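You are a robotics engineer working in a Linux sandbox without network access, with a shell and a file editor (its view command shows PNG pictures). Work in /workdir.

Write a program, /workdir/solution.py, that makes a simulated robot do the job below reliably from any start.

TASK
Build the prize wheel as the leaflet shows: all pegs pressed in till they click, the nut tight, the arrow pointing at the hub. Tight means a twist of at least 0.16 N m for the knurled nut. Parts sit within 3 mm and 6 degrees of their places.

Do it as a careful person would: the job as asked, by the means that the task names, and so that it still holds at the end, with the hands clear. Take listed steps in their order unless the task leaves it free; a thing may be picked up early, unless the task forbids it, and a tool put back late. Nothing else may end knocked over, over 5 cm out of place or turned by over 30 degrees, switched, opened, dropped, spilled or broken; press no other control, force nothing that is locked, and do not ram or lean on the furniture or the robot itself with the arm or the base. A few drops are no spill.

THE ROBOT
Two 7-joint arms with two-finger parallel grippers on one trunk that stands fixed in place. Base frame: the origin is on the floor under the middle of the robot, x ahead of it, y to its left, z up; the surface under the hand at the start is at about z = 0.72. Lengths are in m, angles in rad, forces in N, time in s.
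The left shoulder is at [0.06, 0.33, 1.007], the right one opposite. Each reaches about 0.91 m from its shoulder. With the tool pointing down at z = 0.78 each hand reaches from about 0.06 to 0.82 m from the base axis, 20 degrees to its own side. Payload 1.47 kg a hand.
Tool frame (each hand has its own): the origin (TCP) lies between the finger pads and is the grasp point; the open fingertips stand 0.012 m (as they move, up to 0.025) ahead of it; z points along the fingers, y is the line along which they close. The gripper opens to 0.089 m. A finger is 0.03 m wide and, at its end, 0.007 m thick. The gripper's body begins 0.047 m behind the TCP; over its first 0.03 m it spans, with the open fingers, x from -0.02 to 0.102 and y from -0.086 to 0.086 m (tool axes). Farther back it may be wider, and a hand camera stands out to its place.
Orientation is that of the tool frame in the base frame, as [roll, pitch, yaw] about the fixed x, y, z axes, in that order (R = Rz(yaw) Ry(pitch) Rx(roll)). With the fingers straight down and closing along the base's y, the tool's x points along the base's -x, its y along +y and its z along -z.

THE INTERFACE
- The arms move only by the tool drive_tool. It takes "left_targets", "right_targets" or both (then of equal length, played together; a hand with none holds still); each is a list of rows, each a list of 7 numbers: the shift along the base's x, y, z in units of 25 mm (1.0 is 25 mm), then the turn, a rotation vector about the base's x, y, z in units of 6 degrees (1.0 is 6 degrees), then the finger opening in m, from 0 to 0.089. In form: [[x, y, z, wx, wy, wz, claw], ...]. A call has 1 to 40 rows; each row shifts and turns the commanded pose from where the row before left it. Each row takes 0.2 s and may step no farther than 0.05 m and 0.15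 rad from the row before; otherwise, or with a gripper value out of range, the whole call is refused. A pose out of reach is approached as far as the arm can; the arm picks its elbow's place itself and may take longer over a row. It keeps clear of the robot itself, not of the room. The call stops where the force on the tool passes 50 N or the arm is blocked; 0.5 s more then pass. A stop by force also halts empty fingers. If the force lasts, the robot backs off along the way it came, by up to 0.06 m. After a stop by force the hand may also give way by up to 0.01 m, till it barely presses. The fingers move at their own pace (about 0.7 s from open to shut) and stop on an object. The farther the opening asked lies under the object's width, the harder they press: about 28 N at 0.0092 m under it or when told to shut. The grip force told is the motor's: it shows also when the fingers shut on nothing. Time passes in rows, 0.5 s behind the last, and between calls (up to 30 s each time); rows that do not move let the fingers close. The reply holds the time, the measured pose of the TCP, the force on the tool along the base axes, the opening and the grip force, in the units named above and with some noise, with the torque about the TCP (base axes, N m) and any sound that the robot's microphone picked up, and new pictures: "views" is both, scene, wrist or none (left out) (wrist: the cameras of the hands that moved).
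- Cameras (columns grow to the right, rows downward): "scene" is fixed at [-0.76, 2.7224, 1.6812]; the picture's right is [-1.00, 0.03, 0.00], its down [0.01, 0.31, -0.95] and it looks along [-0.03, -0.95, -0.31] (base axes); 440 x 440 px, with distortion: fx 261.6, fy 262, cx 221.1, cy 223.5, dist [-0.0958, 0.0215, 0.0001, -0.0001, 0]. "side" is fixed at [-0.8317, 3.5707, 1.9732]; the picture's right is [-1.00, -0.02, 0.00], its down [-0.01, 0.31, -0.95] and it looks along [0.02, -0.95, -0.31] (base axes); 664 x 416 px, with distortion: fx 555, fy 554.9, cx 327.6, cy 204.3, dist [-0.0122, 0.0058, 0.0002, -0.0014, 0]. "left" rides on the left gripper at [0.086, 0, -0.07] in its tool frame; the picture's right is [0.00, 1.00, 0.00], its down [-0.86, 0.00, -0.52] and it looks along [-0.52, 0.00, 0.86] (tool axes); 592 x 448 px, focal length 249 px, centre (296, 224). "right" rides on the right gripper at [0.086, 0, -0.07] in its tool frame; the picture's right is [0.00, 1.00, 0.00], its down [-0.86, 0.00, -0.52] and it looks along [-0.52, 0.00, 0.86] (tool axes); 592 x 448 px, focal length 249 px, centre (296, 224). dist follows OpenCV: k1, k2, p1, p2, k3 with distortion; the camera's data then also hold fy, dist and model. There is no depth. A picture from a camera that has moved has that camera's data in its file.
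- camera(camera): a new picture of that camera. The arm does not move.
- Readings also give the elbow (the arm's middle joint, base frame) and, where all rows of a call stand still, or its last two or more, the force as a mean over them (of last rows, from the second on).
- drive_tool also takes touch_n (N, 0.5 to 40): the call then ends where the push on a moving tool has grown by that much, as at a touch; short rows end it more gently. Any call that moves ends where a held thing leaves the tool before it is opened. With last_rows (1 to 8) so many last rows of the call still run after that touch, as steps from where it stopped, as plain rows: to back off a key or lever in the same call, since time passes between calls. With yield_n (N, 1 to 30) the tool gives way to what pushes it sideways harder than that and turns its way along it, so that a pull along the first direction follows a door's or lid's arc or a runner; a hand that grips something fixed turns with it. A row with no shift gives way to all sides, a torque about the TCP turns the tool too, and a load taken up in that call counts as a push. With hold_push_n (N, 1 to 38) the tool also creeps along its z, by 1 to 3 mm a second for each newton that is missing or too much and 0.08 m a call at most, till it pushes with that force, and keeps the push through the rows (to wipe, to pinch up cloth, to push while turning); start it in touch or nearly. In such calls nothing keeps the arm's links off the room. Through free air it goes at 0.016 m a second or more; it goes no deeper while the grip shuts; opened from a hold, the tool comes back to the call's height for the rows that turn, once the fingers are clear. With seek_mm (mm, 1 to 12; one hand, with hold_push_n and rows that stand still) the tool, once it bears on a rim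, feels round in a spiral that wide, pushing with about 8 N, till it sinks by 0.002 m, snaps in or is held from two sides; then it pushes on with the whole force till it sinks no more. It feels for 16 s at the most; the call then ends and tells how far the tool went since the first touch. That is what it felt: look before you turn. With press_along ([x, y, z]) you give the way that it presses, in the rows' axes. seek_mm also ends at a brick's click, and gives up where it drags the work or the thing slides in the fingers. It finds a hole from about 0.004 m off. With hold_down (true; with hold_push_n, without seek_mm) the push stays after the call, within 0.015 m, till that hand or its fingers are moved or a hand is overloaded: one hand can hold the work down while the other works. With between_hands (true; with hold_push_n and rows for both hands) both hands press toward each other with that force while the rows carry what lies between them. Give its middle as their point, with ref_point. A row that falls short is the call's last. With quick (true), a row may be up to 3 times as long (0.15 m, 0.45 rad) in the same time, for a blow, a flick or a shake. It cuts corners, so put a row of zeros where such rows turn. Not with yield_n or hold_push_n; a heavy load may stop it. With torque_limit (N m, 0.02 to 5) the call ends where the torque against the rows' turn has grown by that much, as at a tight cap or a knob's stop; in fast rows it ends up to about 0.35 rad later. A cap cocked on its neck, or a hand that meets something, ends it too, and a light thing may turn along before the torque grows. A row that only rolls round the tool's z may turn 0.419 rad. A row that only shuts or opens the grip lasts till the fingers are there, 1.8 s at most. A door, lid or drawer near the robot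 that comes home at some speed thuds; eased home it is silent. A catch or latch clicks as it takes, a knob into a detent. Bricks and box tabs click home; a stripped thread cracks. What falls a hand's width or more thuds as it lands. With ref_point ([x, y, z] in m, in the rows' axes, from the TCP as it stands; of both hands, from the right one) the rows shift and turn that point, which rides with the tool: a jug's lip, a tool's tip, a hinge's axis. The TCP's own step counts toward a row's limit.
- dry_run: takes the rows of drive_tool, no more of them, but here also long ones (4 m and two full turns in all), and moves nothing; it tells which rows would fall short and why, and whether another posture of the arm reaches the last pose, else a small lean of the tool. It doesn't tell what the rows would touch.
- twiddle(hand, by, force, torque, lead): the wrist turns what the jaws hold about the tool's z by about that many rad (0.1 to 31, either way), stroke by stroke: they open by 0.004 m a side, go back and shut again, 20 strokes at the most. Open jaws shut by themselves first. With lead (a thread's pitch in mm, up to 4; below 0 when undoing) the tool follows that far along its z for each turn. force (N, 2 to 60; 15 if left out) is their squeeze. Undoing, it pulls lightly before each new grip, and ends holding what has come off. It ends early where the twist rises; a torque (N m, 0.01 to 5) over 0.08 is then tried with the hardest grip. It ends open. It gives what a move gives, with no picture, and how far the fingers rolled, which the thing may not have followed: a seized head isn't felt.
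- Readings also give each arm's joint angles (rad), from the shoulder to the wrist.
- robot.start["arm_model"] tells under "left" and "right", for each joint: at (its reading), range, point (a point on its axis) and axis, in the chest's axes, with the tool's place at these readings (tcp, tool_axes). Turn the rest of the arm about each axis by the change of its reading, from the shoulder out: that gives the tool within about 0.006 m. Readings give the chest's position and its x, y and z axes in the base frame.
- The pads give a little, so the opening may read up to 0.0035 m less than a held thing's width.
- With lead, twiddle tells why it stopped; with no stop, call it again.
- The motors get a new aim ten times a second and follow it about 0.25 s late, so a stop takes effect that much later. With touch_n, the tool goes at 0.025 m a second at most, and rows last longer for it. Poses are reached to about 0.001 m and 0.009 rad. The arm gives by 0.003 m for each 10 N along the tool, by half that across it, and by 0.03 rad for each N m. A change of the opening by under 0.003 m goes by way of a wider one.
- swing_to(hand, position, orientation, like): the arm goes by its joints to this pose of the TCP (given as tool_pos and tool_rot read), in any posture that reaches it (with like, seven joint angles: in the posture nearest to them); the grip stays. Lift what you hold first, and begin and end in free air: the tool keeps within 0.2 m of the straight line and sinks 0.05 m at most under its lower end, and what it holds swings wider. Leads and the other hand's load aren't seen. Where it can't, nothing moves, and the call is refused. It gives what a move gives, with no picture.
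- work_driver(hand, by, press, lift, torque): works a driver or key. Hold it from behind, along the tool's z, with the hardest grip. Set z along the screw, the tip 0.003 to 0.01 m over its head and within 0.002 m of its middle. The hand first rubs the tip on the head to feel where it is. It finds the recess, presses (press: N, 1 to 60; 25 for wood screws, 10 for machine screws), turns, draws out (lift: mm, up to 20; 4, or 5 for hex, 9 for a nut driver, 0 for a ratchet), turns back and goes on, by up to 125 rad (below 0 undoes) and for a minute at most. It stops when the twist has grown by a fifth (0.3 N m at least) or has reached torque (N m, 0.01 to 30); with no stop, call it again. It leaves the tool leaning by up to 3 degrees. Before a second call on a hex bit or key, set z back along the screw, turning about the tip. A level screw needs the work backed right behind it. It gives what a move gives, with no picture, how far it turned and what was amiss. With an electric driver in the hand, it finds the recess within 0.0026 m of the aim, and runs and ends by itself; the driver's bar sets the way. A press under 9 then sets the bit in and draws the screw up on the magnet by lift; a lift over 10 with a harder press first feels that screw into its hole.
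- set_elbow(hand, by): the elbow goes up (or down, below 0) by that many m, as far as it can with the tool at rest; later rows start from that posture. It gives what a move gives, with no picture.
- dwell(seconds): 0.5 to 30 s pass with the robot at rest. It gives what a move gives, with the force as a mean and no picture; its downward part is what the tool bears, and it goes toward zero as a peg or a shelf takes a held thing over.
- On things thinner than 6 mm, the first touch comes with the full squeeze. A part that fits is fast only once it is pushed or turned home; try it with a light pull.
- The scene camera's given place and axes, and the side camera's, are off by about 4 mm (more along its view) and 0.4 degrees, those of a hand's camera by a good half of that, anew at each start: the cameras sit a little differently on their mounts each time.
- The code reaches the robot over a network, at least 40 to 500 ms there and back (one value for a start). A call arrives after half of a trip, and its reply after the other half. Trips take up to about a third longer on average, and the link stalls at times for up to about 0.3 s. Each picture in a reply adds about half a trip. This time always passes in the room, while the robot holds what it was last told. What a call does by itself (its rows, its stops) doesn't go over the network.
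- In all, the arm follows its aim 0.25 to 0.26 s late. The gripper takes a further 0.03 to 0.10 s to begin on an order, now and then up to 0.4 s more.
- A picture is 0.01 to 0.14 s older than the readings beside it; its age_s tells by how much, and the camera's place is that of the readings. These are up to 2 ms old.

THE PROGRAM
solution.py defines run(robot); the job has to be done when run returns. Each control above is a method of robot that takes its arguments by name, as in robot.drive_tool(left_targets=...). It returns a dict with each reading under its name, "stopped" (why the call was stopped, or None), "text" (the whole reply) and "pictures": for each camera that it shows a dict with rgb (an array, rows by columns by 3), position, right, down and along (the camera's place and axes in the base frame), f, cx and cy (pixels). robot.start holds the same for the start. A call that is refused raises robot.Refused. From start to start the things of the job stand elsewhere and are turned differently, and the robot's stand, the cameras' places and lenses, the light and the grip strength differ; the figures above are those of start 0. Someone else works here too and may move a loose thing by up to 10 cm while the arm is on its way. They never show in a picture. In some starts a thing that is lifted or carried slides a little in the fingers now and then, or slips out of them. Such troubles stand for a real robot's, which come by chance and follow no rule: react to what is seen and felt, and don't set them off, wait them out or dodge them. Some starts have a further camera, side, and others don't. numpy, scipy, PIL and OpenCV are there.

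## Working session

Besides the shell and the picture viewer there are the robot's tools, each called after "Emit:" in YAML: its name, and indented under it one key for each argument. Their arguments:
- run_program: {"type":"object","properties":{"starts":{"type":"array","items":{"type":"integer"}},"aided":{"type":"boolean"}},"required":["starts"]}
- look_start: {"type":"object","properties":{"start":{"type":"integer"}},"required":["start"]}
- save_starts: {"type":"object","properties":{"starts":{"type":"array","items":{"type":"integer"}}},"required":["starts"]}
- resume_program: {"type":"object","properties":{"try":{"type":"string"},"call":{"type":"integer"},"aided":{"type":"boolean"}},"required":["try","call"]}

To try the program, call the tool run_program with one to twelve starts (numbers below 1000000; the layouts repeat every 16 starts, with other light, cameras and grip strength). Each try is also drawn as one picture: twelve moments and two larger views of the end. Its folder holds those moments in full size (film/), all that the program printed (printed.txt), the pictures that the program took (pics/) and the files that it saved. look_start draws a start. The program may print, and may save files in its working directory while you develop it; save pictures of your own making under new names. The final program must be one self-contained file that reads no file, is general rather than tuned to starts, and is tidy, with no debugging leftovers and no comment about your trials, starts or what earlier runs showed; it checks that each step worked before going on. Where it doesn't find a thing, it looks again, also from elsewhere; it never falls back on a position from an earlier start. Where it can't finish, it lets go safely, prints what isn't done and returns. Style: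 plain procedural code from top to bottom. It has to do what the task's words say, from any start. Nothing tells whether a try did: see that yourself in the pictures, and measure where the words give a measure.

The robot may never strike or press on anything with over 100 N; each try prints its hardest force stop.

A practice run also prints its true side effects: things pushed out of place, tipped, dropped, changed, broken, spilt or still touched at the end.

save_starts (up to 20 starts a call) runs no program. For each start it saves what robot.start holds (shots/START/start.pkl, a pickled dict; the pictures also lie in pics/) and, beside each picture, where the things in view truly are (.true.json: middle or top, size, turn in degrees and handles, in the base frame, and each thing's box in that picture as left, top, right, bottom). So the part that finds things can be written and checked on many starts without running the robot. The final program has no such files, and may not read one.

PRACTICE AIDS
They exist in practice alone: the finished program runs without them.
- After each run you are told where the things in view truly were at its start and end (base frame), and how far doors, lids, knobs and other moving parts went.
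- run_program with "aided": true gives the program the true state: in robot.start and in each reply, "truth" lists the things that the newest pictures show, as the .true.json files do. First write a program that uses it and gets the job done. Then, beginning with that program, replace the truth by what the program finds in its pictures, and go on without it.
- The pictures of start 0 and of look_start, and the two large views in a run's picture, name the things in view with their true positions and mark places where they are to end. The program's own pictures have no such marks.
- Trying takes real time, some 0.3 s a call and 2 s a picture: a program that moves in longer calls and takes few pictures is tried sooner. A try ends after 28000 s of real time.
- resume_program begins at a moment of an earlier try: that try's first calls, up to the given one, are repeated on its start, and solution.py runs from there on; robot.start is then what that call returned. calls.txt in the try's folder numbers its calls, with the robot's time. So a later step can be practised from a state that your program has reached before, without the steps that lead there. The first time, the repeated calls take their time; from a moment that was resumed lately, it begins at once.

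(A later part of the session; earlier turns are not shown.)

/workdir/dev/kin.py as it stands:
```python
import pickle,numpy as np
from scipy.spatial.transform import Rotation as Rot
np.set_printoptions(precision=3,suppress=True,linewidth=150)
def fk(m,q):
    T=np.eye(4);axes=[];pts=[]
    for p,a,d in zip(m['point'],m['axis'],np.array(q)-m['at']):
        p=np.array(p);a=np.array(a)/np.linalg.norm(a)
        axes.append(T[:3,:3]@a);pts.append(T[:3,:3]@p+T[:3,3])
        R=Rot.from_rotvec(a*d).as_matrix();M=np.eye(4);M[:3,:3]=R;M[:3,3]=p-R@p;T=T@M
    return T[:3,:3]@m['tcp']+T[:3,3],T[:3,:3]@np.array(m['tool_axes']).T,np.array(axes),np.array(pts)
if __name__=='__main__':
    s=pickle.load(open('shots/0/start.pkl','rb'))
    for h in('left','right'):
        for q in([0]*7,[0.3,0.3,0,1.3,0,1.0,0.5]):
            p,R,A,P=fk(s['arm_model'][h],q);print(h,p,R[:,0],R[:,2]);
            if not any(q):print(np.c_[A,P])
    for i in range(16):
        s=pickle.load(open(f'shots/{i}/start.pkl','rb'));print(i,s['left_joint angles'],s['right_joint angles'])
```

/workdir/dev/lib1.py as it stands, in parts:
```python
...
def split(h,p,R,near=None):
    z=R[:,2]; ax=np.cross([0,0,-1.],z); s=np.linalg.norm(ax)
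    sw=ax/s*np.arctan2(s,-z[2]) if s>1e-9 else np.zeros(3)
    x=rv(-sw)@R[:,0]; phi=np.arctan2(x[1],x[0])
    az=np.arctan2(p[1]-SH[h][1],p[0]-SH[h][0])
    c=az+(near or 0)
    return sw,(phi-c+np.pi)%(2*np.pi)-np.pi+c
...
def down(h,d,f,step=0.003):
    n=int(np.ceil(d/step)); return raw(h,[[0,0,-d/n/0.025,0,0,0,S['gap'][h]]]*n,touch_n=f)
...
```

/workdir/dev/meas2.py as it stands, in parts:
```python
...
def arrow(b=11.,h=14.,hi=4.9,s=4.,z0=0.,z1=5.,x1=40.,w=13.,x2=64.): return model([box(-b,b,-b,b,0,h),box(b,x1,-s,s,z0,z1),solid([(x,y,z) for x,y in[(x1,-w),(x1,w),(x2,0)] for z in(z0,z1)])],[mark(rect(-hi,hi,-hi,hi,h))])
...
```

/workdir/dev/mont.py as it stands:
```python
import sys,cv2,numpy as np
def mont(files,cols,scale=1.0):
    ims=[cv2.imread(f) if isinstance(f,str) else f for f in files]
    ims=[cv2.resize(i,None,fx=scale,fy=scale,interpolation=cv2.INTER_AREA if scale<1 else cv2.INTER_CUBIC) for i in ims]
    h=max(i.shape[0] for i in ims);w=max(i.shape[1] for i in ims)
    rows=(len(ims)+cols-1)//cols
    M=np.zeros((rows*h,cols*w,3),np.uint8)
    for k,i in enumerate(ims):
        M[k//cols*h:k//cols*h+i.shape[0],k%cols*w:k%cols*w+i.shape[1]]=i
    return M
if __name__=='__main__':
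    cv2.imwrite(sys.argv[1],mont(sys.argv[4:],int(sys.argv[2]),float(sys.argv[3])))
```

View /workdir/dev/m4.png

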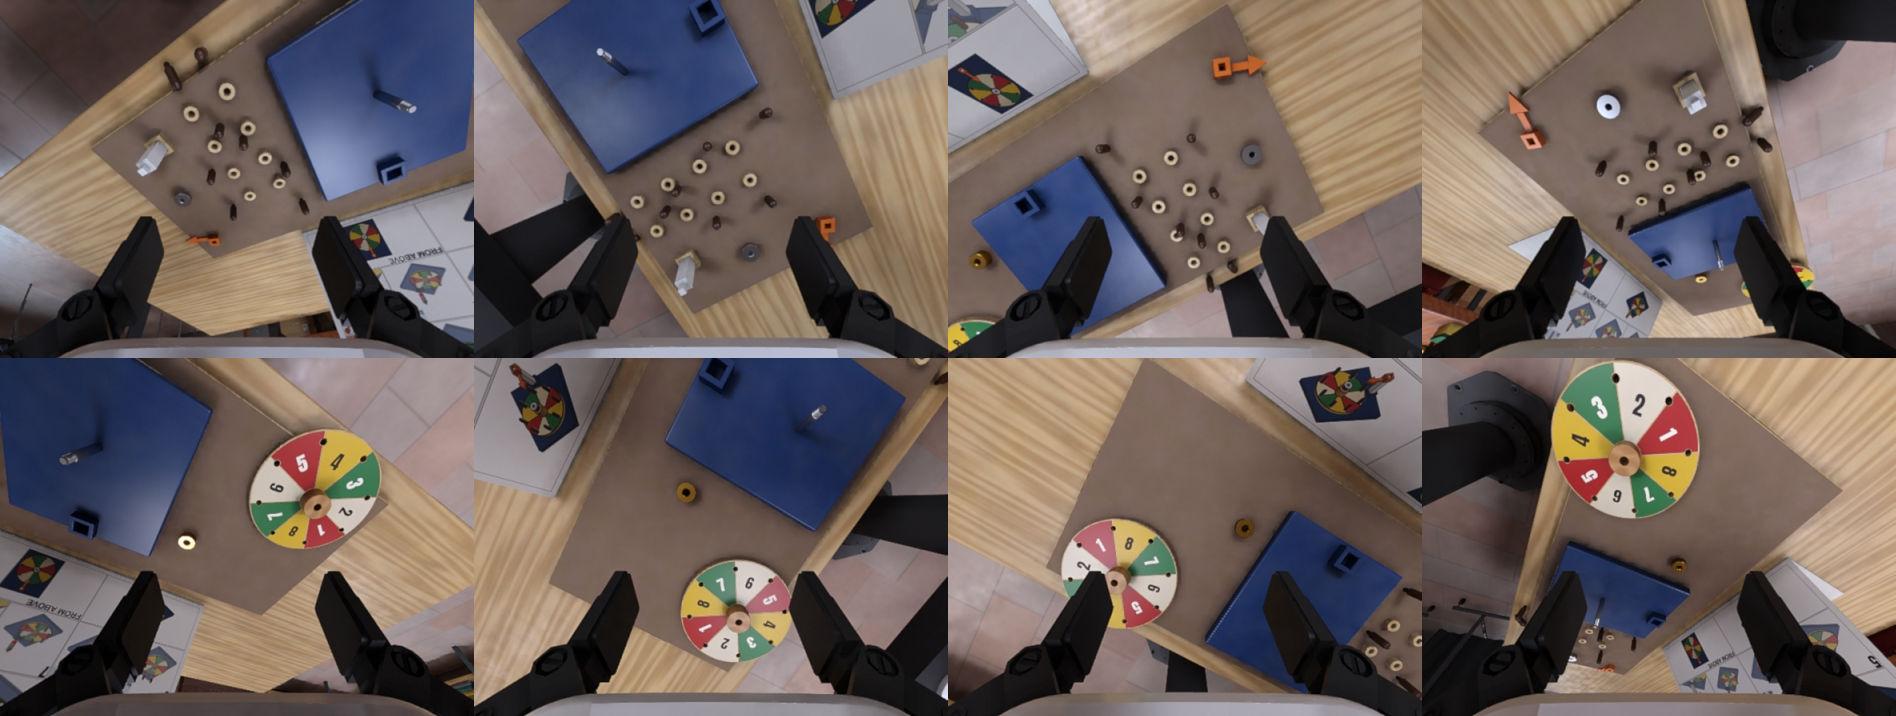

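```bash
cd /workdir && python3 - <<'E'
import json,pickle,glob
import numpy as np
for s in range(16):
    seen={}
    for f in glob.glob(f'shots/{s}/pics/*.true.json'):
        for t in json.load(open(f))['things']:
            seen[(t['name'],tuple(t['centre']))]=t
    B=[t for t in seen.values() if t['name']=='brown job board'][0]['centre']
    out=[]
    for k in sorted(seen):
        t=seen[k]; n=t['name']
        short={'wheel peg':'p'}.get(n,n)
        if any(w in n for w in('board','leaflet','base')):continue
        c=np.array(t['centre'])
        if c[2]<0.7: continue
        out.append(f"{short.split()[-1]}({(c[0]-B[0])*1000:.0f},{(c[1]-B[1])*1000:.0f},{(c[2]-.732)*1000:.0f}"+(f" y{t['yaw']}" if short!='p' and ('arrow' in n or 'wheel' in n) else '')+(f" T{t['tilt']}" if t['tilt']>1 else '')+")")
    print(s,B[:2],' '.join(out))
print(sorted({k[0] for k in seen}))
print(seen[[k for k in seen if 'arrow' in k[0]][0]])
E
```

```text
0 [0.61, 0.09] pointer(62,-397,4 y-117.0 T14) bush(107,140,6) nut(13,-271,7) wheel(-96,273,16 y-132.0) post(-120,-280,37) p(-198,-234,6) p(-194,-101,6) p(-80,-155,18) p(-63,-176,7 T90) p(-45,-242,18) p(-5,-152,18) p(55,-159,18) p(67,-188,18)
1 [0.61, 0.04] pointer(61,-266,7 y124.0) bush(146,188,6) nut(-76,-295,7) wheel(-60,235,16 y-90.0) post(-120,-280,37) p(-168,-130,18) p(-131,-184,18) p(-80,-155,18) p(-29,-237,18) p(-7,-134,18) p(-4,-199,18) p(30,-210,18) p(75,-146,18)
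2 [0.61, 0.09] pointer(56,-374,11 y-166.0 T24) bush(73,283,6) nut(-55,-263,7) wheel(-97,259,16 y-77.0) post(-120,-280,37) p(-147,-223,18) p(-137,-140,18) p(-102,-216,18) p(-63,-179,18) p(-25,-210,18) p(-25,-155,18) p(19,-174,18) p(83,-226,18)
3 [0.61, 0.04] pointer(109,-155,7 y-16.0) bush(65,246,6) nut(-80,-283,7) wheel(-85,235,16 y170.0) post(-120,-280,37) p(-194,-122,6) p(-180,-210,6) p(-93,-124,18) p(-80,-210,18) p(-55,-183,18) p(-38,-125,18) p(13,-138,18) p(60,-175,18)
4 [0.61, 0.14] pointer(90,-356,7 y-22.0) bush(43,143,6) nut(-24,-314,7) wheel(-118,269,16 y33.0) post(-120,-280,37) p(-183,-159,6) p(-182,-205,0 T58) p(-101,-187,18) p(-70,-168,18) p(-44,-239,18) p(0,-135,18) p(40,-249,18) p(89,-136,18)
5 [0.61, 0.14] pointer(46,-355,7 y33.0) bush(84,135,6) nut(-40,-280,7) wheel(-112,264,16 y-167.0) post(-120,-280,37) p(-195,-102,6) p(-189,-221,-6 T90) p(-62,-168,18) p(-61,-230,18) p(-25,-155,18) p(-12,-222,18) p(18,-240,18) p(78,-178,18)
6 [0.61, -0.06] pointer(1,-332,7 y-164.0) bush(66,148,6) nut(-64,-277,7) wheel(-60,235,16 y-90.0) post(-120,-280,37) p(-192,-169,6) p(-95,-225,18) p(-68,-197,18) p(-55,-131,18) p(-24,-125,18) p(-7,-230,18) p(48,-206,18) p(59,-168,18)
7 [0.61, -0.01] pointer(8,-369,7 y94.0) bush(-178,-44,1 T39) nut(-16,-269,7) wheel(-91,265,16 y-179.0) post(-120,-280,37) p(-166,-245,18) p(-149,-187,18) p(-110,-216,18) p(-80,-155,18) p(-25,-210,18) p(12,-121,18) p(44,-126,18) p(57,-207,18)
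8 [0.61, 0.14] pointer(137,-251,7 y-154.0) bush(144,69,6) nut(-20,-275,7) wheel(-14,242,16 y104.0) post(-120,-280,37) p(-156,-177,18) p(-154,-260,18) p(-119,-162,18) p(-97,-245,18) p(-65,-162,18) p(-45,-212,18) p(63,-143,18) p(79,-257,18)
9 [0.61, 0.04] pointer(107,-343,7 y6.0) bush(102,198,6) nut(-66,-311,7) wheel(-71,285,16 y11.0) post(-120,-280,37) p(-168,-204,18) p(-141,-135,18) p(-107,-152,18) p(-66,-267,18) p(-50,-148,18) p(-25,-210,18) p(15,-181,18) p(22,-235,18)
10 [0.61, -0.01] pointer(36,-407,2 y-15.0 T11) bush(85,233,6) nut(-40,-280,7) wheel(-119,250,16 y-141.0) post(-120,-280,37) p(-177,-208,6) p(-139,-125,18) p(-106,-161,18) p(-75,-233,18) p(-43,-134,18) p(-28,-178,18) p(33,-131,18) p(61,-204,18)
11 [0.66, 0.09] pointer(81,-169,7 y-26.0) bush(-189,-28,-6) nut(-40,-280,7) wheel(-91,249,16 y93.0) post(-120,-280,37) p(-135,-155,18) p(-118,-229,18) p(-79,-238,18) p(-65,-140,18) p(-25,-155,18) p(10,-252,18) p(30,-210,18) p(30,-155,18)
12 [0.61, 0.14] pointer(97,-388,7 y2.0) nut(-40,-280,7) wheel(-102,282,16 y103.0) post(-120,-280,37) p(-165,-175,18) p(-135,-210,18) p(-80,-210,18) p(-80,-155,18) p(-25,-210,18) p(-14,-181,18) p(7,-145,18) p(30,-210,18)
13 [0.61, 0.04] pointer(49,-374,7 y53.0) bush(80,259,6) nut(12,-302,7) wheel(-81,248,16 y-81.0) post(-120,-280,37) p(-147,-128,18) p(-135,-210,18) p(-85,-234,18) p(-48,-128,18) p(-25,-179,18) p(11,-223,18) p(96,-133,18) p(104,-226,18)
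14 [0.61, 0.04] pointer(147,-344,7 y112.0) bush(77,188,6) nut(-40,-280,7) wheel(-82,245,16 y-35.0) post(-120,-280,37) p(-188,-108,6) p(-159,-199,18) p(-117,-248,18) p(-46,-157,18) p(-12,-166,18) p(2,-250,18) p(30,-155,18) p(86,-203,18)
15 [0.61, 0.04] pointer(-20,-375,7 y42.0) bush(73,198,6) nut(8,-262,7) wheel(-67,267,16 y-97.0) post(-120,-280,37) p(-137,-236,18) p(-98,-153,18) p(-80,-210,18) p(-53,-168,18) p(-9,-224,18) p(-9,-138,18) p(61,-242,18) p(83,-154,18)
['arrow pointer', 'brass bush', 'brown job board', 'knurled nut', 'numbered wheel', 'pointer post', 'prize wheel base', 'wheel peg']
{'name': 'arrow pointer', 'centre': [0.59, -0.335, 0.739], 'size': [0.026, 0.075, 0.014], 'yaw': 42.0, 'tilt': 0, 'foot_top_z': [0.732, 0.746], 'box': [92, 225, 116, 249]}
```

View /workdir/dev/m7.png

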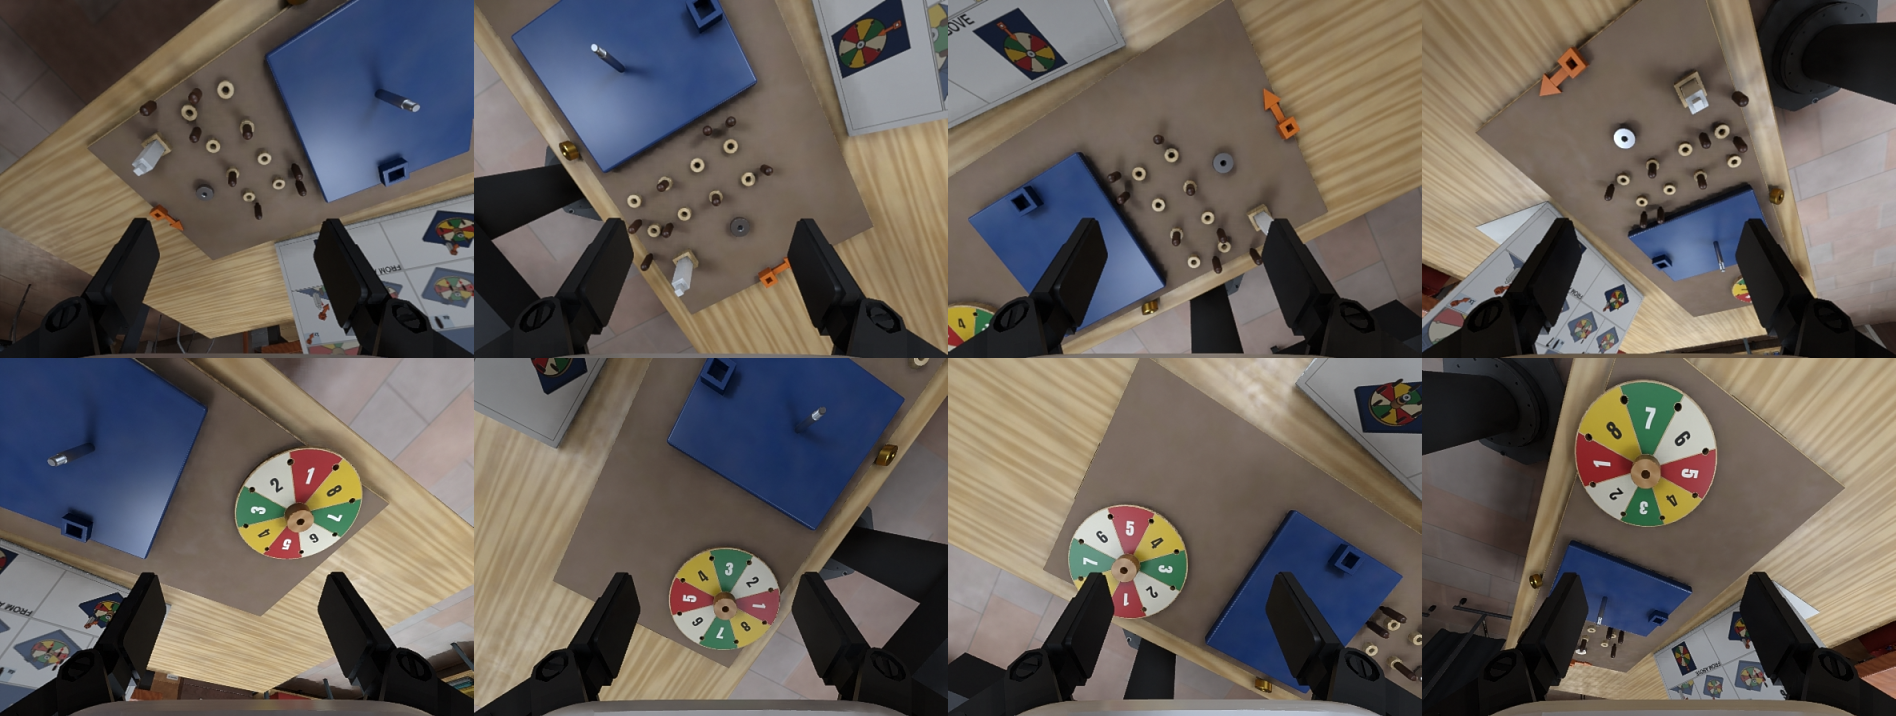

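```bash
cd /workdir && python3 - <<'E'
import pickle,numpy as np,sys
sys.path.insert(0,'dev')
from kin import fk
s=pickle.load(open('shots/0/start.pkl','rb'))
for h in('left','right'):
    m=s['arm_model'][h]; print(h,m['range'])
    p,R,A,P=fk(m,[0]*7); print(p,R[:,0],R[:,2]); print(np.c_[A,P])
print([k for k in s]); print({k:(v if k!='rgb' else v.shape) for k,v in s['pictures']['left'].items()})
E
ls runs/002_start0 runs/004_start0 | tr '\n' ' '; cat runs/008_start4/printed.txt | cut -c1-220; tail -5 runs/006_start0/calls.txt | cut -c1-300
```

```text
left [[-3.05433, 3.05433], [-2.02458, 2.05949], [-3.05433, 3.05433], [-0.05236, 3.15905], [-3.05433, 3.05433], [-1.65806, 3.10669], [-3.05433, 3.05433]]
[-0.041  0.33   0.882] [-1. -0. -0.] [-0.  0.  1.]
[[ 0.     0.    -1.     0.06   0.33   0.   ]
 [-0.     1.     0.     0.06   0.33   0.   ]
 [ 0.     0.    -1.     0.06   0.33   0.293]
 [ 0.     1.    -0.     0.112  0.33   0.293]
 [ 0.     0.    -1.     0.035  0.33   0.636]
 [ 0.     1.    -0.     0.035  0.33   0.636]
 [ 0.    -0.    -1.    -0.041  0.33   0.733]]
right [[-3.05433, 3.05433], [-2.02458, 2.05949], [-3.05433, 3.05433], [-0.05236, 3.15905], [-3.05433, 3.05433], [-1.65806, 3.10669], [-3.05433, 3.05433]]
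[-0.041 -0.33   0.882] [-1. -0.  0.] [0. 0. 1.]
[[ 0.     0.     1.     0.06  -0.33   0.   ]
 [-0.     1.     0.     0.06  -0.33   0.   ]
 [-0.     0.     1.     0.06  -0.33   0.293]
 [ 0.     1.    -0.     0.112 -0.33   0.293]
 [-0.     0.     1.     0.035 -0.33   0.636]
 [-0.     1.    -0.     0.035 -0.33   0.636]
 [ 0.     0.     1.    -0.041 -0.33   0.733]]
['stopped', 'text', 'time_s', 'left_tool_pos', 'left_tool_rot', 'left_wrist_force', 'left_wrist_torque', 'left_finger_gap', 'left_finger_force', 'left_joint angles', 'left_elbow', 'right_tool_pos', 'right_tool_rot', 'right_wrist_force', 'right_wrist_torque', 'right_finger_gap', 'right_finger_force', 'right_joint angles', 'right_elbow', 'chest position', 'chest axes', 'pictures', 'arm_model']
{'position': array([0.286, 0.122, 1.153]), 'right': array([0.002, 1.   , 0.002]), 'down': array([ 0.857, -0.002,  0.516]), 'along': array([ 0.516,  0.001, -0.857]), 'f': 249.0, 'cx': 296.0, 'cy': 224.0, 'age_s': 0.045, 'rgb': (448, 592, 3)}
runs/002_start0: calls.txt film film.png l0.png l1.png l2.png l3.png leaf0.png leaf1.png leaf2.png leaf3.png leaf4.png pics pics.pkl printed.txt r0.png r1.png r2.png r3.png r4.png r5.png solution.py  runs/004_start0: calls.txt film film.png lc0.png lc1.png lc2.png lc3.png lc4.png lc5.png ls0.png ls1.png ls2.png ls3.png ls4.png ls5.png ls6.png pics pics.pkl printed.txt rc0.png rc1.png rc2.png rc3.png rc4.png rc5.png rs0.png rs1.png rs2.png rs3.png rs4.png solution.py swing 2.3 [-0.241, 0.002, -0.129, 2.002, 0.0, 1.143, -2.288] [ 0.      0.     -0.0002] []
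swing 2.5 [0.614, 0.257, 0.017, 1.808, -0.096, 1.044, -1.939] [ 0.0003  0.0003 -0.0006] []
right 6.3 [-0.001  -0.0007  0.0008] [0.614, 0.25, 0.016, 1.815, -0.096, 1.044, -1.939] []
right 9.4 [-0.0009 -0.0001 -0.0014] [0.538, 0.291, -0.098, 1.859, 0.337, 0.731, -0.827] []
right 12.5 [0.0026 0.0001 0.0014] [0.998, 0.387, -0.529, 1.756, -0.147, 0.876, 1.127] []
right 15.5 [-0.0023  0.001  -0.0003] [1.021, 0.178, -0.674, 1.969, 0.197, 0.97, 2.349] []
right 18.5 [ 0.0045 -0.0011  0.0023] [0.661, 0.087, -1.098, 1.948, 0.084, 1.161, 0.574] []
left 20.4 [ 0.0022 -0.0001  0.0003] [-0.005, -0.07, 0.089, 2.22, -0.054, 0.915, -2.501] []
left 23.4 [-0.0021 -0.0004  0.0002] [-0.089, 0.133, 0.0, 2.028, 0.421, 0.876, -1.391] []
left 26.5 [ 0.0003 -0.0002  0.0009] [0.115, 0.08, -0.11, 2.136, -0.281, 0.641, 0.733] []
left 29.5 [ 0.0011  0.0003 -0.0008] [0.024, 0.073, -0.223, 2.047, 0.117, 1.0, 1.836] []
LEAF 0.61 0.14 [{'name': 'prize wheel leaflet', 'centre': [0.909, 0.175, 0.853], 'size': [0.42, 0.193, 0.265], 'yaw': -93.0, 'tilt': 0, 'foot_top_z': [0.72, 0.985]}]
66 241.1 s twiddle
67 241.2 s camera
68 242.5 s drive_tool
69 246.5 s drive_tool
70 246.6 s camera
```

```bash
cd /workdir && cat runs/005_start0/printed.txt | cut -c1-260 | head -70
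```

```text
at t 8.8 [0.7163, 0.2303, 0.759] [-3.14, -0.003, -1.571] F [-0.1, -0.2, 0.5] T [0.01, 0.02, -0.02] gap 0.0437 0.1 j7 -1.684  
gripped t 10.8 [0.7162, 0.2302, 0.7589] [-3.14, -0.003, -1.571] F [0.0, -0.4, 0.2] T [-0.01, -0.01, 0.01] gap 0.0262 25.4 j7 -1.684  
lifted t 14.1 [0.7177, 0.2297, 0.8508] [3.142, -0.003, -1.571] F [-0.1, -0.1, 0.0] T [-0.01, -0.01, 0.03] gap 0.0262 26.0 j7 -1.658  
   truth [('brass bush', [0.718, 0.23, 0.83], -157.0, 0)]
over t 19.1 [0.5636, 0.0903, 0.841] [3.142, -0.003, -1.571] F [0.6, -0.2, -1.1] T [0.02, 0.01, 0.02] gap 0.0262 25.4 j7 -1.386  
down, bottom at 0.7976 t 21.4 [0.5634, 0.0907, 0.8245] [-3.14, -0.003, -1.571] F [1.9, -0.1, -0.3] T [-0.01, -0.02, 0.0] gap 0.0262 26.0 j7 -1.396 stopped in row 8 (left hand): the force on the tool changed by as much as was asked; the commanded pose now lies 
pushed, bottom at 0.7732 t 23.6 [0.5647, 0.09, 0.8001] [-3.138, -0.003, -1.571] F [2.4, -0.4, -0.1] T [-0.04, -0.08, -0.02] gap 0.0262 25.7 j7 -1.415  
[]
open t 24.6 [0.5626, 0.0905, 0.7995] [-3.138, -0.003, -1.571] F [-0.3, -0.9, 0.0] T [-0.01, 0.02, 0.02] gap 0.0404 0.0 j7 -1.415  
   truth [('brass bush', [0.565, 0.09, 0.758], -159.0, 0), ('prize wheel base', [0.587, 0.09, 0.771], -90.0, 0)]
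at t 34.9 [0.5138, 0.363, 0.7698] [-3.14, -0.004, -1.049] F [-0.2, -0.2, 0.6] T [0.01, -0.04, -0.01] gap 0.0521 0.1 j7 -1.491  
gripped t 37.1 [0.5139, 0.3631, 0.7701] [3.138, 0.002, -1.049] F [-1.1, -0.9, 1.4] T [0.03, -0.2, -0.04] gap 0.0331 24.2 j7 -1.485  
lifted t 40.5 [0.5126, 0.3636, 0.8629] [3.14, 0.0, -1.047] F [0.2, 0.0, -2.3] T [-0.01, -0.01, 0.02] gap 0.0331 24.8 j7 -1.262  
   truth [('numbered wheel', [0.512, 0.364, 0.841], -128.0, 0), ('wheel peg', [0.416, -0.011, 0.738], -13.0, 0), ('wheel peg', [0.53, -0.065, 0.75], -90.0, 0), ('wheel peg', [0.605, -0.062, 0.75], -141.0, 0), ('wheel peg', [0.665, -0.069, 0.75], 2.0, 0), ('whe
over t 46.4 [0.5648, 0.09, 0.8521] [3.138, 0.007, -0.323] F [-0.3, -0.1, -1.5] T [0.03, 0.0, -0.02] gap 0.0331 24.3 j7 -0.201  
down, bottom at 0.7808 t 49.8 [0.5651, 0.0897, 0.8189] [3.136, 0.003, -0.323] F [0.4, 0.2, -2.6] T [0.01, -0.06, -0.02] gap 0.0331 23.9 j7 -0.237 stopped in row 13 (left hand): the force on the tool changed by as much as was asked; the commanded pose now lies 
pushed, bottom at 0.7639 t 52.0 [0.565, 0.0896, 0.802] [3.136, 0.0, -0.323] F [-2.2, -0.2, 9.5] T [0.08, 0.05, -0.02] gap 0.0331 24.2 j7 -0.25  
[]
open t 53.8 [0.565, 0.0896, 0.802] [3.136, 0.002, -0.323] F [0.9, -0.5, 0.4] T [-0.01, 0.01, -0.02] gap 0.0479 0.1 j7 -0.248  
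   truth [('numbered wheel', [0.564, 0.09, 0.78], -86.0, 0), ('wheel peg', [0.416, -0.011, 0.738], -13.0, 0), ('wheel peg', [0.53, -0.065, 0.75], -90.0, 0), ('wheel peg', [0.605, -0.062, 0.75], -141.0, 0), ('wheel peg', [0.665, -0.069, 0.75], 2.0, 0), ('wheel 
at t 67.2 [0.6221, -0.181, 0.7606] [-3.138, -0.002, 1.74] F [-0.9, -0.8, 0.8] T [0.0, -0.01, -0.03] gap 0.0425 0.1 j7 -0.976  
gripped t 69.4 [0.6222, -0.1809, 0.7607] [-3.138, -0.002, 1.74] F [0.6, 0.1, -0.1] T [0.0, -0.01, 0.0] gap 0.0292 27.6 j7 -0.976  
over t 76.6 [0.572, 0.062, 0.8519] [-3.138, -0.003, 1.103] F [0.7, 0.0, -0.4] T [0.0, 0.02, -0.03] gap 0.0292 28.0 j7 0.094  {'right hand out of reach, approached as far as the arm can': 'row 1 (row 1: joint 1 at its end (1 is at the shoulder); short by 0.032 
down, bottom at 0.8113 t 79.8 [0.572, 0.0627, 0.84] [-3.138, -0.003, 1.103] F [-1.0, 0.1, -1.3] T [-0.02, 0.01, -0.01] gap 0.0292 27.3 j7 0.098  
   truth [('knurled nut', [0.572, 0.062, 0.818], -44.0, 1)]
twiddle t 100.7 [0.572, 0.0614, 0.8361] [-3.14, 0.01, -1.878] F [0.0, 0.5, 0.0] T [0.0, -0.04, -0.01] gap 0.0 17.0 j7 3.061 the grip shut on nothing {'fingers rolled': 2.618, 'strokes': 2}
['fingers rolled: 2.618', 'strokes: 2', 'stopped: the grip shut on nothing']
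   truth [('numbered wheel', [0.564, 0.09, 0.78], -86.0, 0), ('knurled nut', [0.573, 0.062, 0.787], -178.0, 48)]
twiddle t 103.0 [0.572, 0.0614, 0.8361] [-3.14, 0.01, -1.878] F [0.1, 0.8, 0.4] T [0.02, -0.01, -0.02] gap 0.0 17.5 j7 3.061 the jaws are shut, and hold nothing {'fingers rolled': 0.0, 'strokes': 0}
['fingers rolled: 0.0', 'strokes: 0', 'stopped: the jaws are shut, and hold nothing']
   truth [('numbered wheel', [0.564, 0.09, 0.78], -86.0, 0), ('knurled nut', [0.573, 0.062, 0.787], -178.0, 48)]
twiddle t 105.3 [0.572, 0.0614, 0.8361] [-3.14, 0.01, -1.878] F [0.7, 0.4, 0.0] T [0.07, 0.0, -0.01] gap 0.0 17.1 j7 3.061 the jaws are shut, and hold nothing {'fingers rolled': 0.0, 'strokes': 0}
['fingers rolled: 0.0', 'strokes: 0', 'stopped: the jaws are shut, and hold nothing']
   truth [('numbered wheel', [0.564, 0.09, 0.78], -86.0, 0), ('knurled nut', [0.573, 0.062, 0.787], -178.0, 48)]
   truth [('numbered wheel', [0.564, 0.09, 0.78], -86.0, 0), ('knurled nut', [0.573, 0.062, 0.787], -178.0, 48), ('prize wheel base', [0.587, 0.09, 0.771], -90.0, 0)]
```

```bash
cd /workdir && python3 - <<'E'
import sys; sys.path.insert(0,'dev')
from mont import mont
import cv2
cv2.imwrite('dev/m1.png',mont([f'runs/002_start0/leaf{i}.png' for i in range(5)],3,1.0))
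E
```

```text
(no output)
```

View /workdir/dev/m1.png

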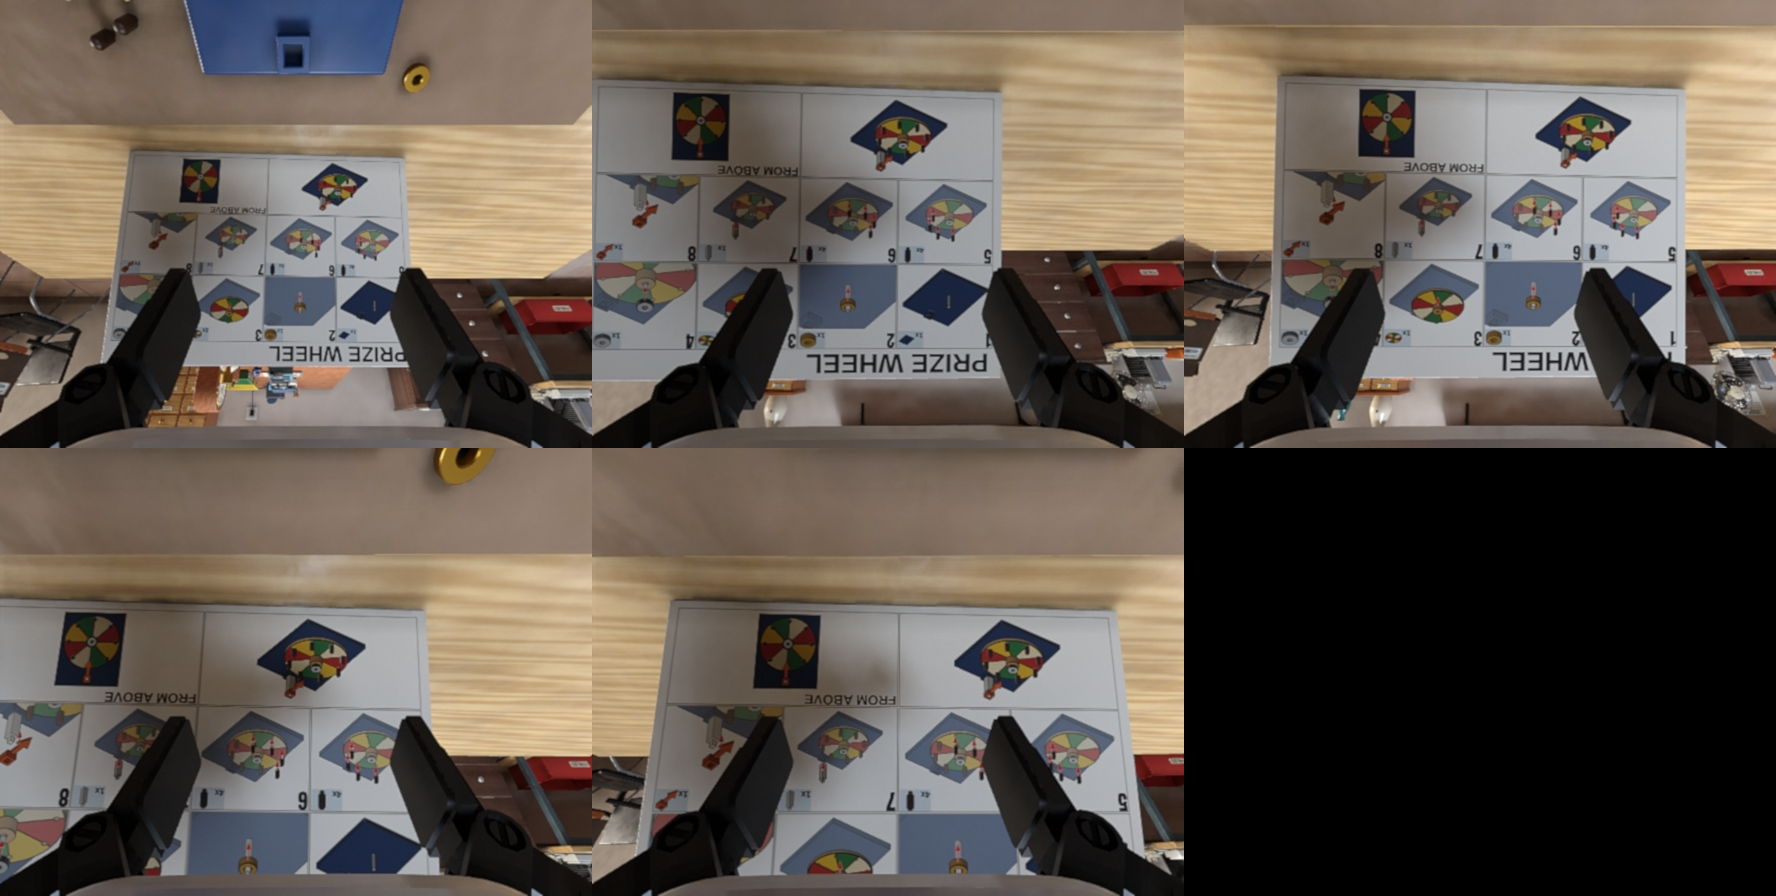

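```bash
cd /workdir && python3 - <<'E'
import sys; sys.path.insert(0,'dev')
from mont import mont
import cv2
a=cv2.imread('runs/002_start0/leaf1.png')[85:270,60:415][::-1,::-1]
cv2.imwrite('dev/m1.png',cv2.resize(a,None,fx=4.5,fy=4.5,interpolation=cv2.INTER_CUBIC))
E
```

```text
(no output)
```

View /workdir/dev/m1.png

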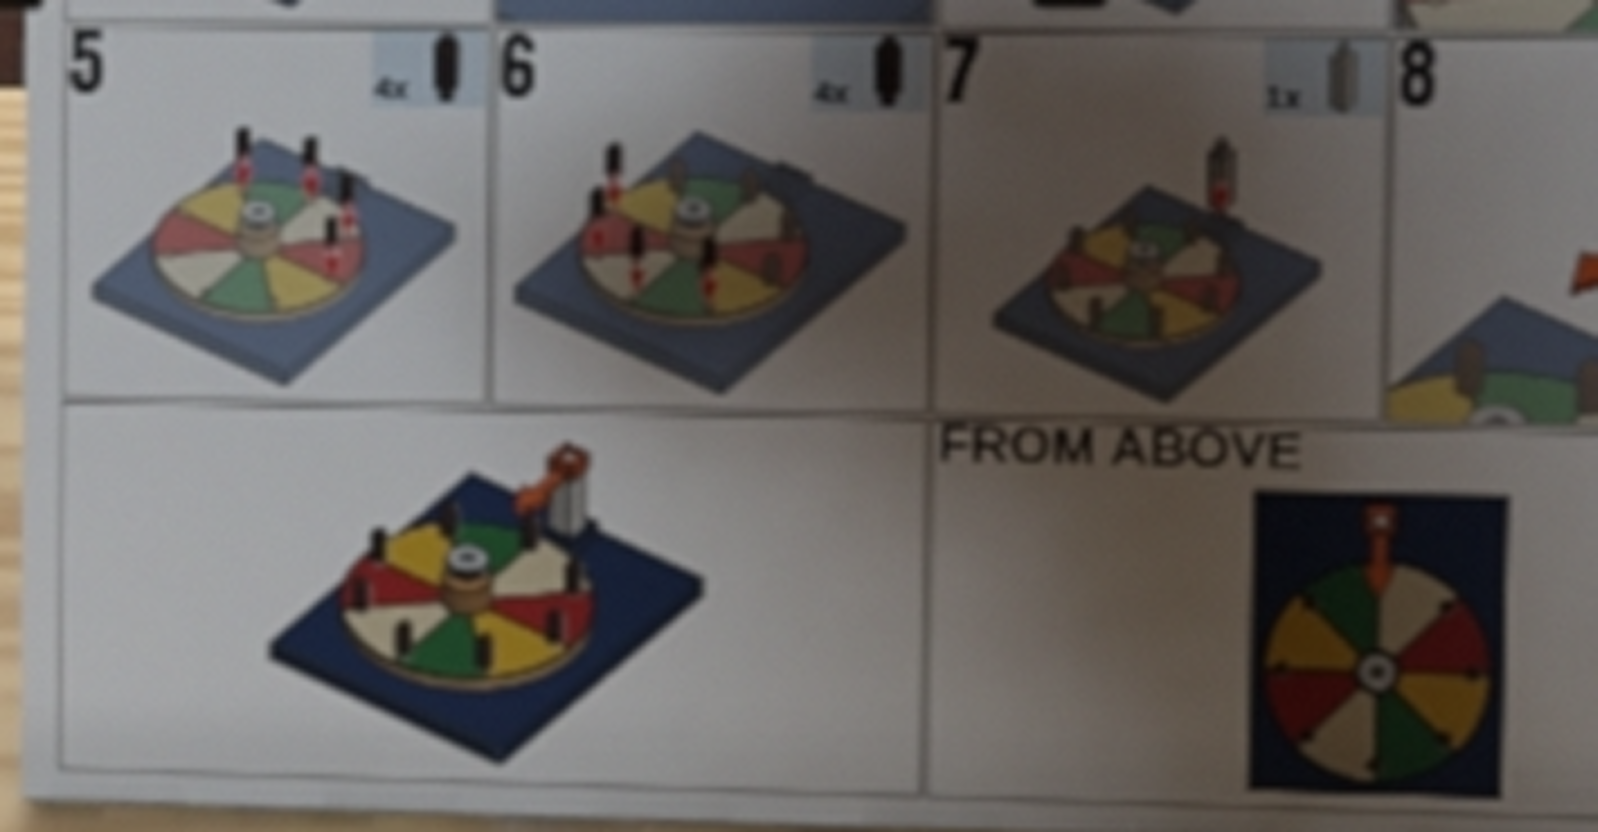

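```bash
mkdir -p /workdir/src && cd /workdir
cat > src/a_geometry.py <<'E'
"""Builds the prize wheel: bush, wheel, nut, eight pegs, post, arrow.

The hand cameras find every part by fitting its shape to the pictures. A small planner picks the hand and the grasp, and
sets a part down in between where it has to be stood up or passed on. Lengths are in m, those of shapes in mm.
"""
import cv2
import numpy as np
from scipy.spatial import ConvexHull
from scipy.spatial.transform import Rotation

HANDS = ("right", "left")
SIDE = {"right": -1, "left": 1}
UP = np.array([0.0, 0.0, 1.0])
FINGERS_DOWN = np.diag([1.0, -1.0, -1.0])
LENS = np.array([0.086, 0.0, -0.07])
WIDE_OPEN = 0.089

job = {}


# ---------------------------------------------------------------- frames and shapes

def turn(vector):
    return Rotation.from_rotvec(vector).as_matrix()


def about(axis, degrees):
    return turn(np.eye(3)["xyz".index(axis)] * np.radians(degrees))


def rotvec(rotation):
    return Rotation.from_matrix(rotation).as_rotvec()


def frame(position=(0, 0, 0), rotation=np.eye(3)):
    pose = np.eye(4)
    pose[:3, :3], pose[:3, 3] = rotation, position
    return pose


def inverse(pose):
    return frame(-pose[:3, 3] @ pose[:3, :3], pose[:3, :3].T)


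def carry(pose, points):
    return np.asarray(points) @ pose[:3, :3].T + pose[:3, 3]


def shifted(pose, shift):
    return frame(pose[:3, 3] + shift, pose[:3, :3])


def length(vectors):
    return np.linalg.norm(vectors, axis=-1)


def wrap(angle):
    return (angle + np.pi) % (2 * np.pi) - np.pi


def tilt(pose):
    return np.degrees(np.arccos(np.clip(pose[2, 2], -1, 1)))


def ring(radius, z, x=0, y=0, count=24):
    angle = np.arange(count) * 2 * np.pi / count
    return np.c_[x + radius * np.cos(angle), y + radius * np.sin(angle), np.full(count, z)]


def rect(x0, x1, y0, y1, z):
    return np.array([[x0, y0, z], [x1, y0, z], [x1, y1, z], [x0, y1, z]], float)


def solid(*loops):
    """The convex body round these points: its corners, planes and edges."""
    corners = np.vstack(loops) / 1000
    hull = ConvexHull(corners)
    planes, edges = hull.equations, []
    for i, triangle in enumerate(hull.simplices):
        for k, j in enumerate(hull.neighbors[i]):
            if j > i and planes[i, :3] @ planes[j, :3] < 0.99999:
                a, b = np.delete(triangle, k)
                edges.append((corners[a], corners[b], planes[i, :3], planes[j, :3]))
    middle = (corners.min(0) + corners.max(0)) / 2
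    return dict(corners=corners, planes=np.unique(planes.round(7), axis=0), edges=edges, middle=middle,
                radius=length(corners - middle).max())


def lathe(profile, x=0, y=0, count=24):
    return solid(*[ring(radius, z, x, y, count) for radius, z in profile])


def box(x0, x1, y0, y1, z0, z1):
    return solid(rect(x0, x1, y0, y1, z0), rect(x0, x1, y0, y1, z1))


def mouth(loop, facing=1):
    """The edges of a hole's mouth in a face that looks up or down."""
    return [(a / 1000, b / 1000, UP * facing, UP * facing) for a, b in zip(loop, np.roll(loop, -1, 0))]


def shape(solids, mouths=(), spacing=1.5):
    """Convex bodies with points along all edges that a camera may see."""
    rows = []
    for edges in [body["edges"] for body in solids] + list(mouths):
        for a, b, one, other in edges:
            count = max(1, round(length(b - a) * 1000 / spacing))
            sharp = not 0.75 <= one @ other <= 0.99999
            rows += [[*(a + (b - a) * (i + 0.5) / count), *((b - a) / count), *one, *other, sharp] for i in range(count)]
    rows = np.array(rows)
    corners = np.vstack([body["corners"] for body in solids])
    middle = (corners.min(0) + corners.max(0)) / 2
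    return dict(solids=solids, points=rows[:, :3], runs=rows[:, 3:6], one=rows[:, 6:9], other=rows[:, 9:12],
                sharp=rows[:, 12] > 0, corners=corners, middle=middle, radius=length(corners - middle).max())


def washer(radius, height, bore):
    return shape([lathe([(radius, -height / 2), (radius, height / 2)], count=32)],
                 [mouth(ring(bore, height / 2)), mouth(ring(bore, -height / 2), -1)])


def fingertip(gap):
    """How far the fingertips stand ahead of the TCP at this opening."""
    return np.sqrt(0.055 ** 2 - (gap / 2 - 0.009) ** 2) - 0.03004


def finger_solids(gap):
    """Both fingers with their links, in the tool frame."""
    half, tip, solids = gap * 500, fingertip(gap) * 1000, []
    for side in (1, -1):
        def section(x, near, far, z):
            return rect(-x, x, side * near, side * far, z)
        solids.append(solid(section(15, half, half + 7, tip), section(16, half, half + 17, tip - 40)))
        solids.append(solid(section(16, half, half + 17, tip - 40), section(17, half + 4, half + 38, tip - 56),
                            section(17, 10, half + 40, tip - 68), section(17, 10, 48, -98)))
    return solids


HOLDERS = [(x, y) for x in (-135, -80, -25, 30) for y in (-155, -210)]
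POST_HOLDER = (-120, -280)
AXLE_X, SOCKET_X, PEG_CIRCLE = -45, 77, 76
HOLES = ring(PEG_CIRCLE, 10, count=8)

SHAPES = {
    "board": shape([box(-170, 170, -380, 380, -12, 0)], spacing=6),
    "holders": shape([lathe([(10, 0), (10, 8)], x, y) for x, y in HOLDERS] + [box(-135, -105, -295, -265, 0, 12)],
                     [mouth(ring(4.35, 8, x, y)) for x, y in HOLDERS] + [mouth(rect(-130, -110, -290, -270, 12))]),
    "plate": shape([box(-143.5, 98.4, -99.5, 99.5, 0, 18.6)], spacing=4),
    "base": shape([lathe([(5, 20), (5, 66)], AXLE_X), lathe([(4, 66), (4, 78), (3, 79)], AXLE_X),
                   box(SOCKET_X - 16, SOCKET_X + 16, -16, 16, 20, 34)],
                  [mouth(rect(SOCKET_X - 9.5, SOCKET_X + 9.5, -9.5, 9.5, 34))]),
    "bush": washer(13.7, 12, 5.6),
    "nut": washer(14.7, 14, 4.3),
    "wheel": shape([lathe([(90, 0), (90, 10)], count=72), lathe([(18, 10), (18, 32)], count=32)],
                   [mouth(ring(5.1, 32))] + [mouth(ring(3.65, 10, x, y, 16)) for x, y, _ in HOLES], spacing=2),
    "peg": shape([lathe([(2.7, 0), (3.4, 1), (3.4, 9)], count=16),
                  lathe([(6.2, 9), (6.2, 31), (5.4, 34.2), (3.6, 36.2), (1.1, 37.2)], count=16)]),
    "post": shape([box(-9, 9, -9, 9, 0, 62), box(-4.5, 4.5, -4.5, 4.5, 62, 74)]),
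    "arrow": shape([box(-11, 11, -11, 11, 0, 14), box(11, 38, -4.8, 4.8, 0, 5),
                    solid([(x, y, z) for x, y in ((38, -13), (38, 13), (64, 0)) for z in (0, 5)])],
                   [mouth(rect(-4.75, 4.75, -4.75, 4.75, 14)), mouth(rect(-4.75, 4.75, -4.75, 4.75, 0), -1)]),
}


def thing(kind, pose):
    return dict(kind=kind, shape=SHAPES[kind], pose=pose.copy(), fitted=False)


def middle_of(item):
    return carry(item["pose"], item["shape"]["middle"])
E
cat > dev/common.py <<'E'
import sys,glob,pickle,json,time,numpy as np,cv2
sys.path.insert(0,'/workdir/dev')
from mont import mont
np.set_printoptions(precision=4,suppress=True,linewidth=170)
for _f in sorted(glob.glob('/workdir/src/*.py')): exec(compile(open(_f).read(),_f,'exec'),globals())
def load(run):
    return pickle.load(open(f'/workdir/runs/{run}/pics.pkl','rb'))
SURV=[f'008_start{s}' for s in(4,5,7,11,12,18,38,42)]
E
python3 - <<'E'
import sys; sys.path.insert(0,'/workdir/dev')
from common import *
ims=[]
P1=load('008_start4')[0]
allp=load('005_start0')+load('006_start0')+load('007_start0')
print([(p['name'],p['gap']) for p in allp])
sel=[P1]+[p for p in allp if p['gap']<0.06][::3][:5]
for P in sel:
    R=np.c_[P['right'],P['down'],P['along']]; C=frame(P['position'],R); T=frame(*P['tool'])
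    im=P['rgb'][:,:,::-1].copy(); im=(255*(im/255.)**0.6).astype(np.uint8)
    for s in finger_solids(P['gap']):
        for a,b,_,_ in s['edges']:
            q=carry(inverse(C)@T,np.linspace(a,b,30)); q=q[q[:,2]>0.005]; uv=q[:,:2]/q[:,2:]*249+[295.5,223.5]
            if len(uv): cv2.polylines(im,[uv.round().astype(np.int32)],False,(0,255,0),1)
    ims.append(im[180:])
cv2.imwrite('/workdir/dev/m1.png',mont(ims,3,1.0))
E
```

```text
[('bush_grip', 0.0262), ('bush_held', 0.0262), ('bush_over', 0.0262), ('bush_done', 0.0404), ('wheel_grip', 0.0331), ('wheel_held', 0.0331), ('wheel_over', 0.0331), ('wheel_done', 0.0479), ('nut_held', 0.0292), ('nut_over', 0.0292), ('nut_on', 0.0292), ('nut_t0', 0.0), ('nut_t1', 0.0), ('nut_t2', 0.0), ('nut_done', 0.045), ('nut_over', 0.0293), ('nut_on', 0.0293), ('nut_t0', 0.0445), ('nut_t1', 0.0445), ('nut_t2', 0.0445), ('nut_done', 0.0445), ('w0', 0.0451), ('p0a', 0.013), ('p0b', 0.0255), ('p1a', 0.0127), ('p1b', 0.0249), ('p2a', 0.0125), ('p2b', 0.0249), ('post_a', 0.0181), ('post_b', 0.03), ('arrow_h', 0.022), ('arrow_a', 0.022), ('arrow_b', 0.0344)]
```

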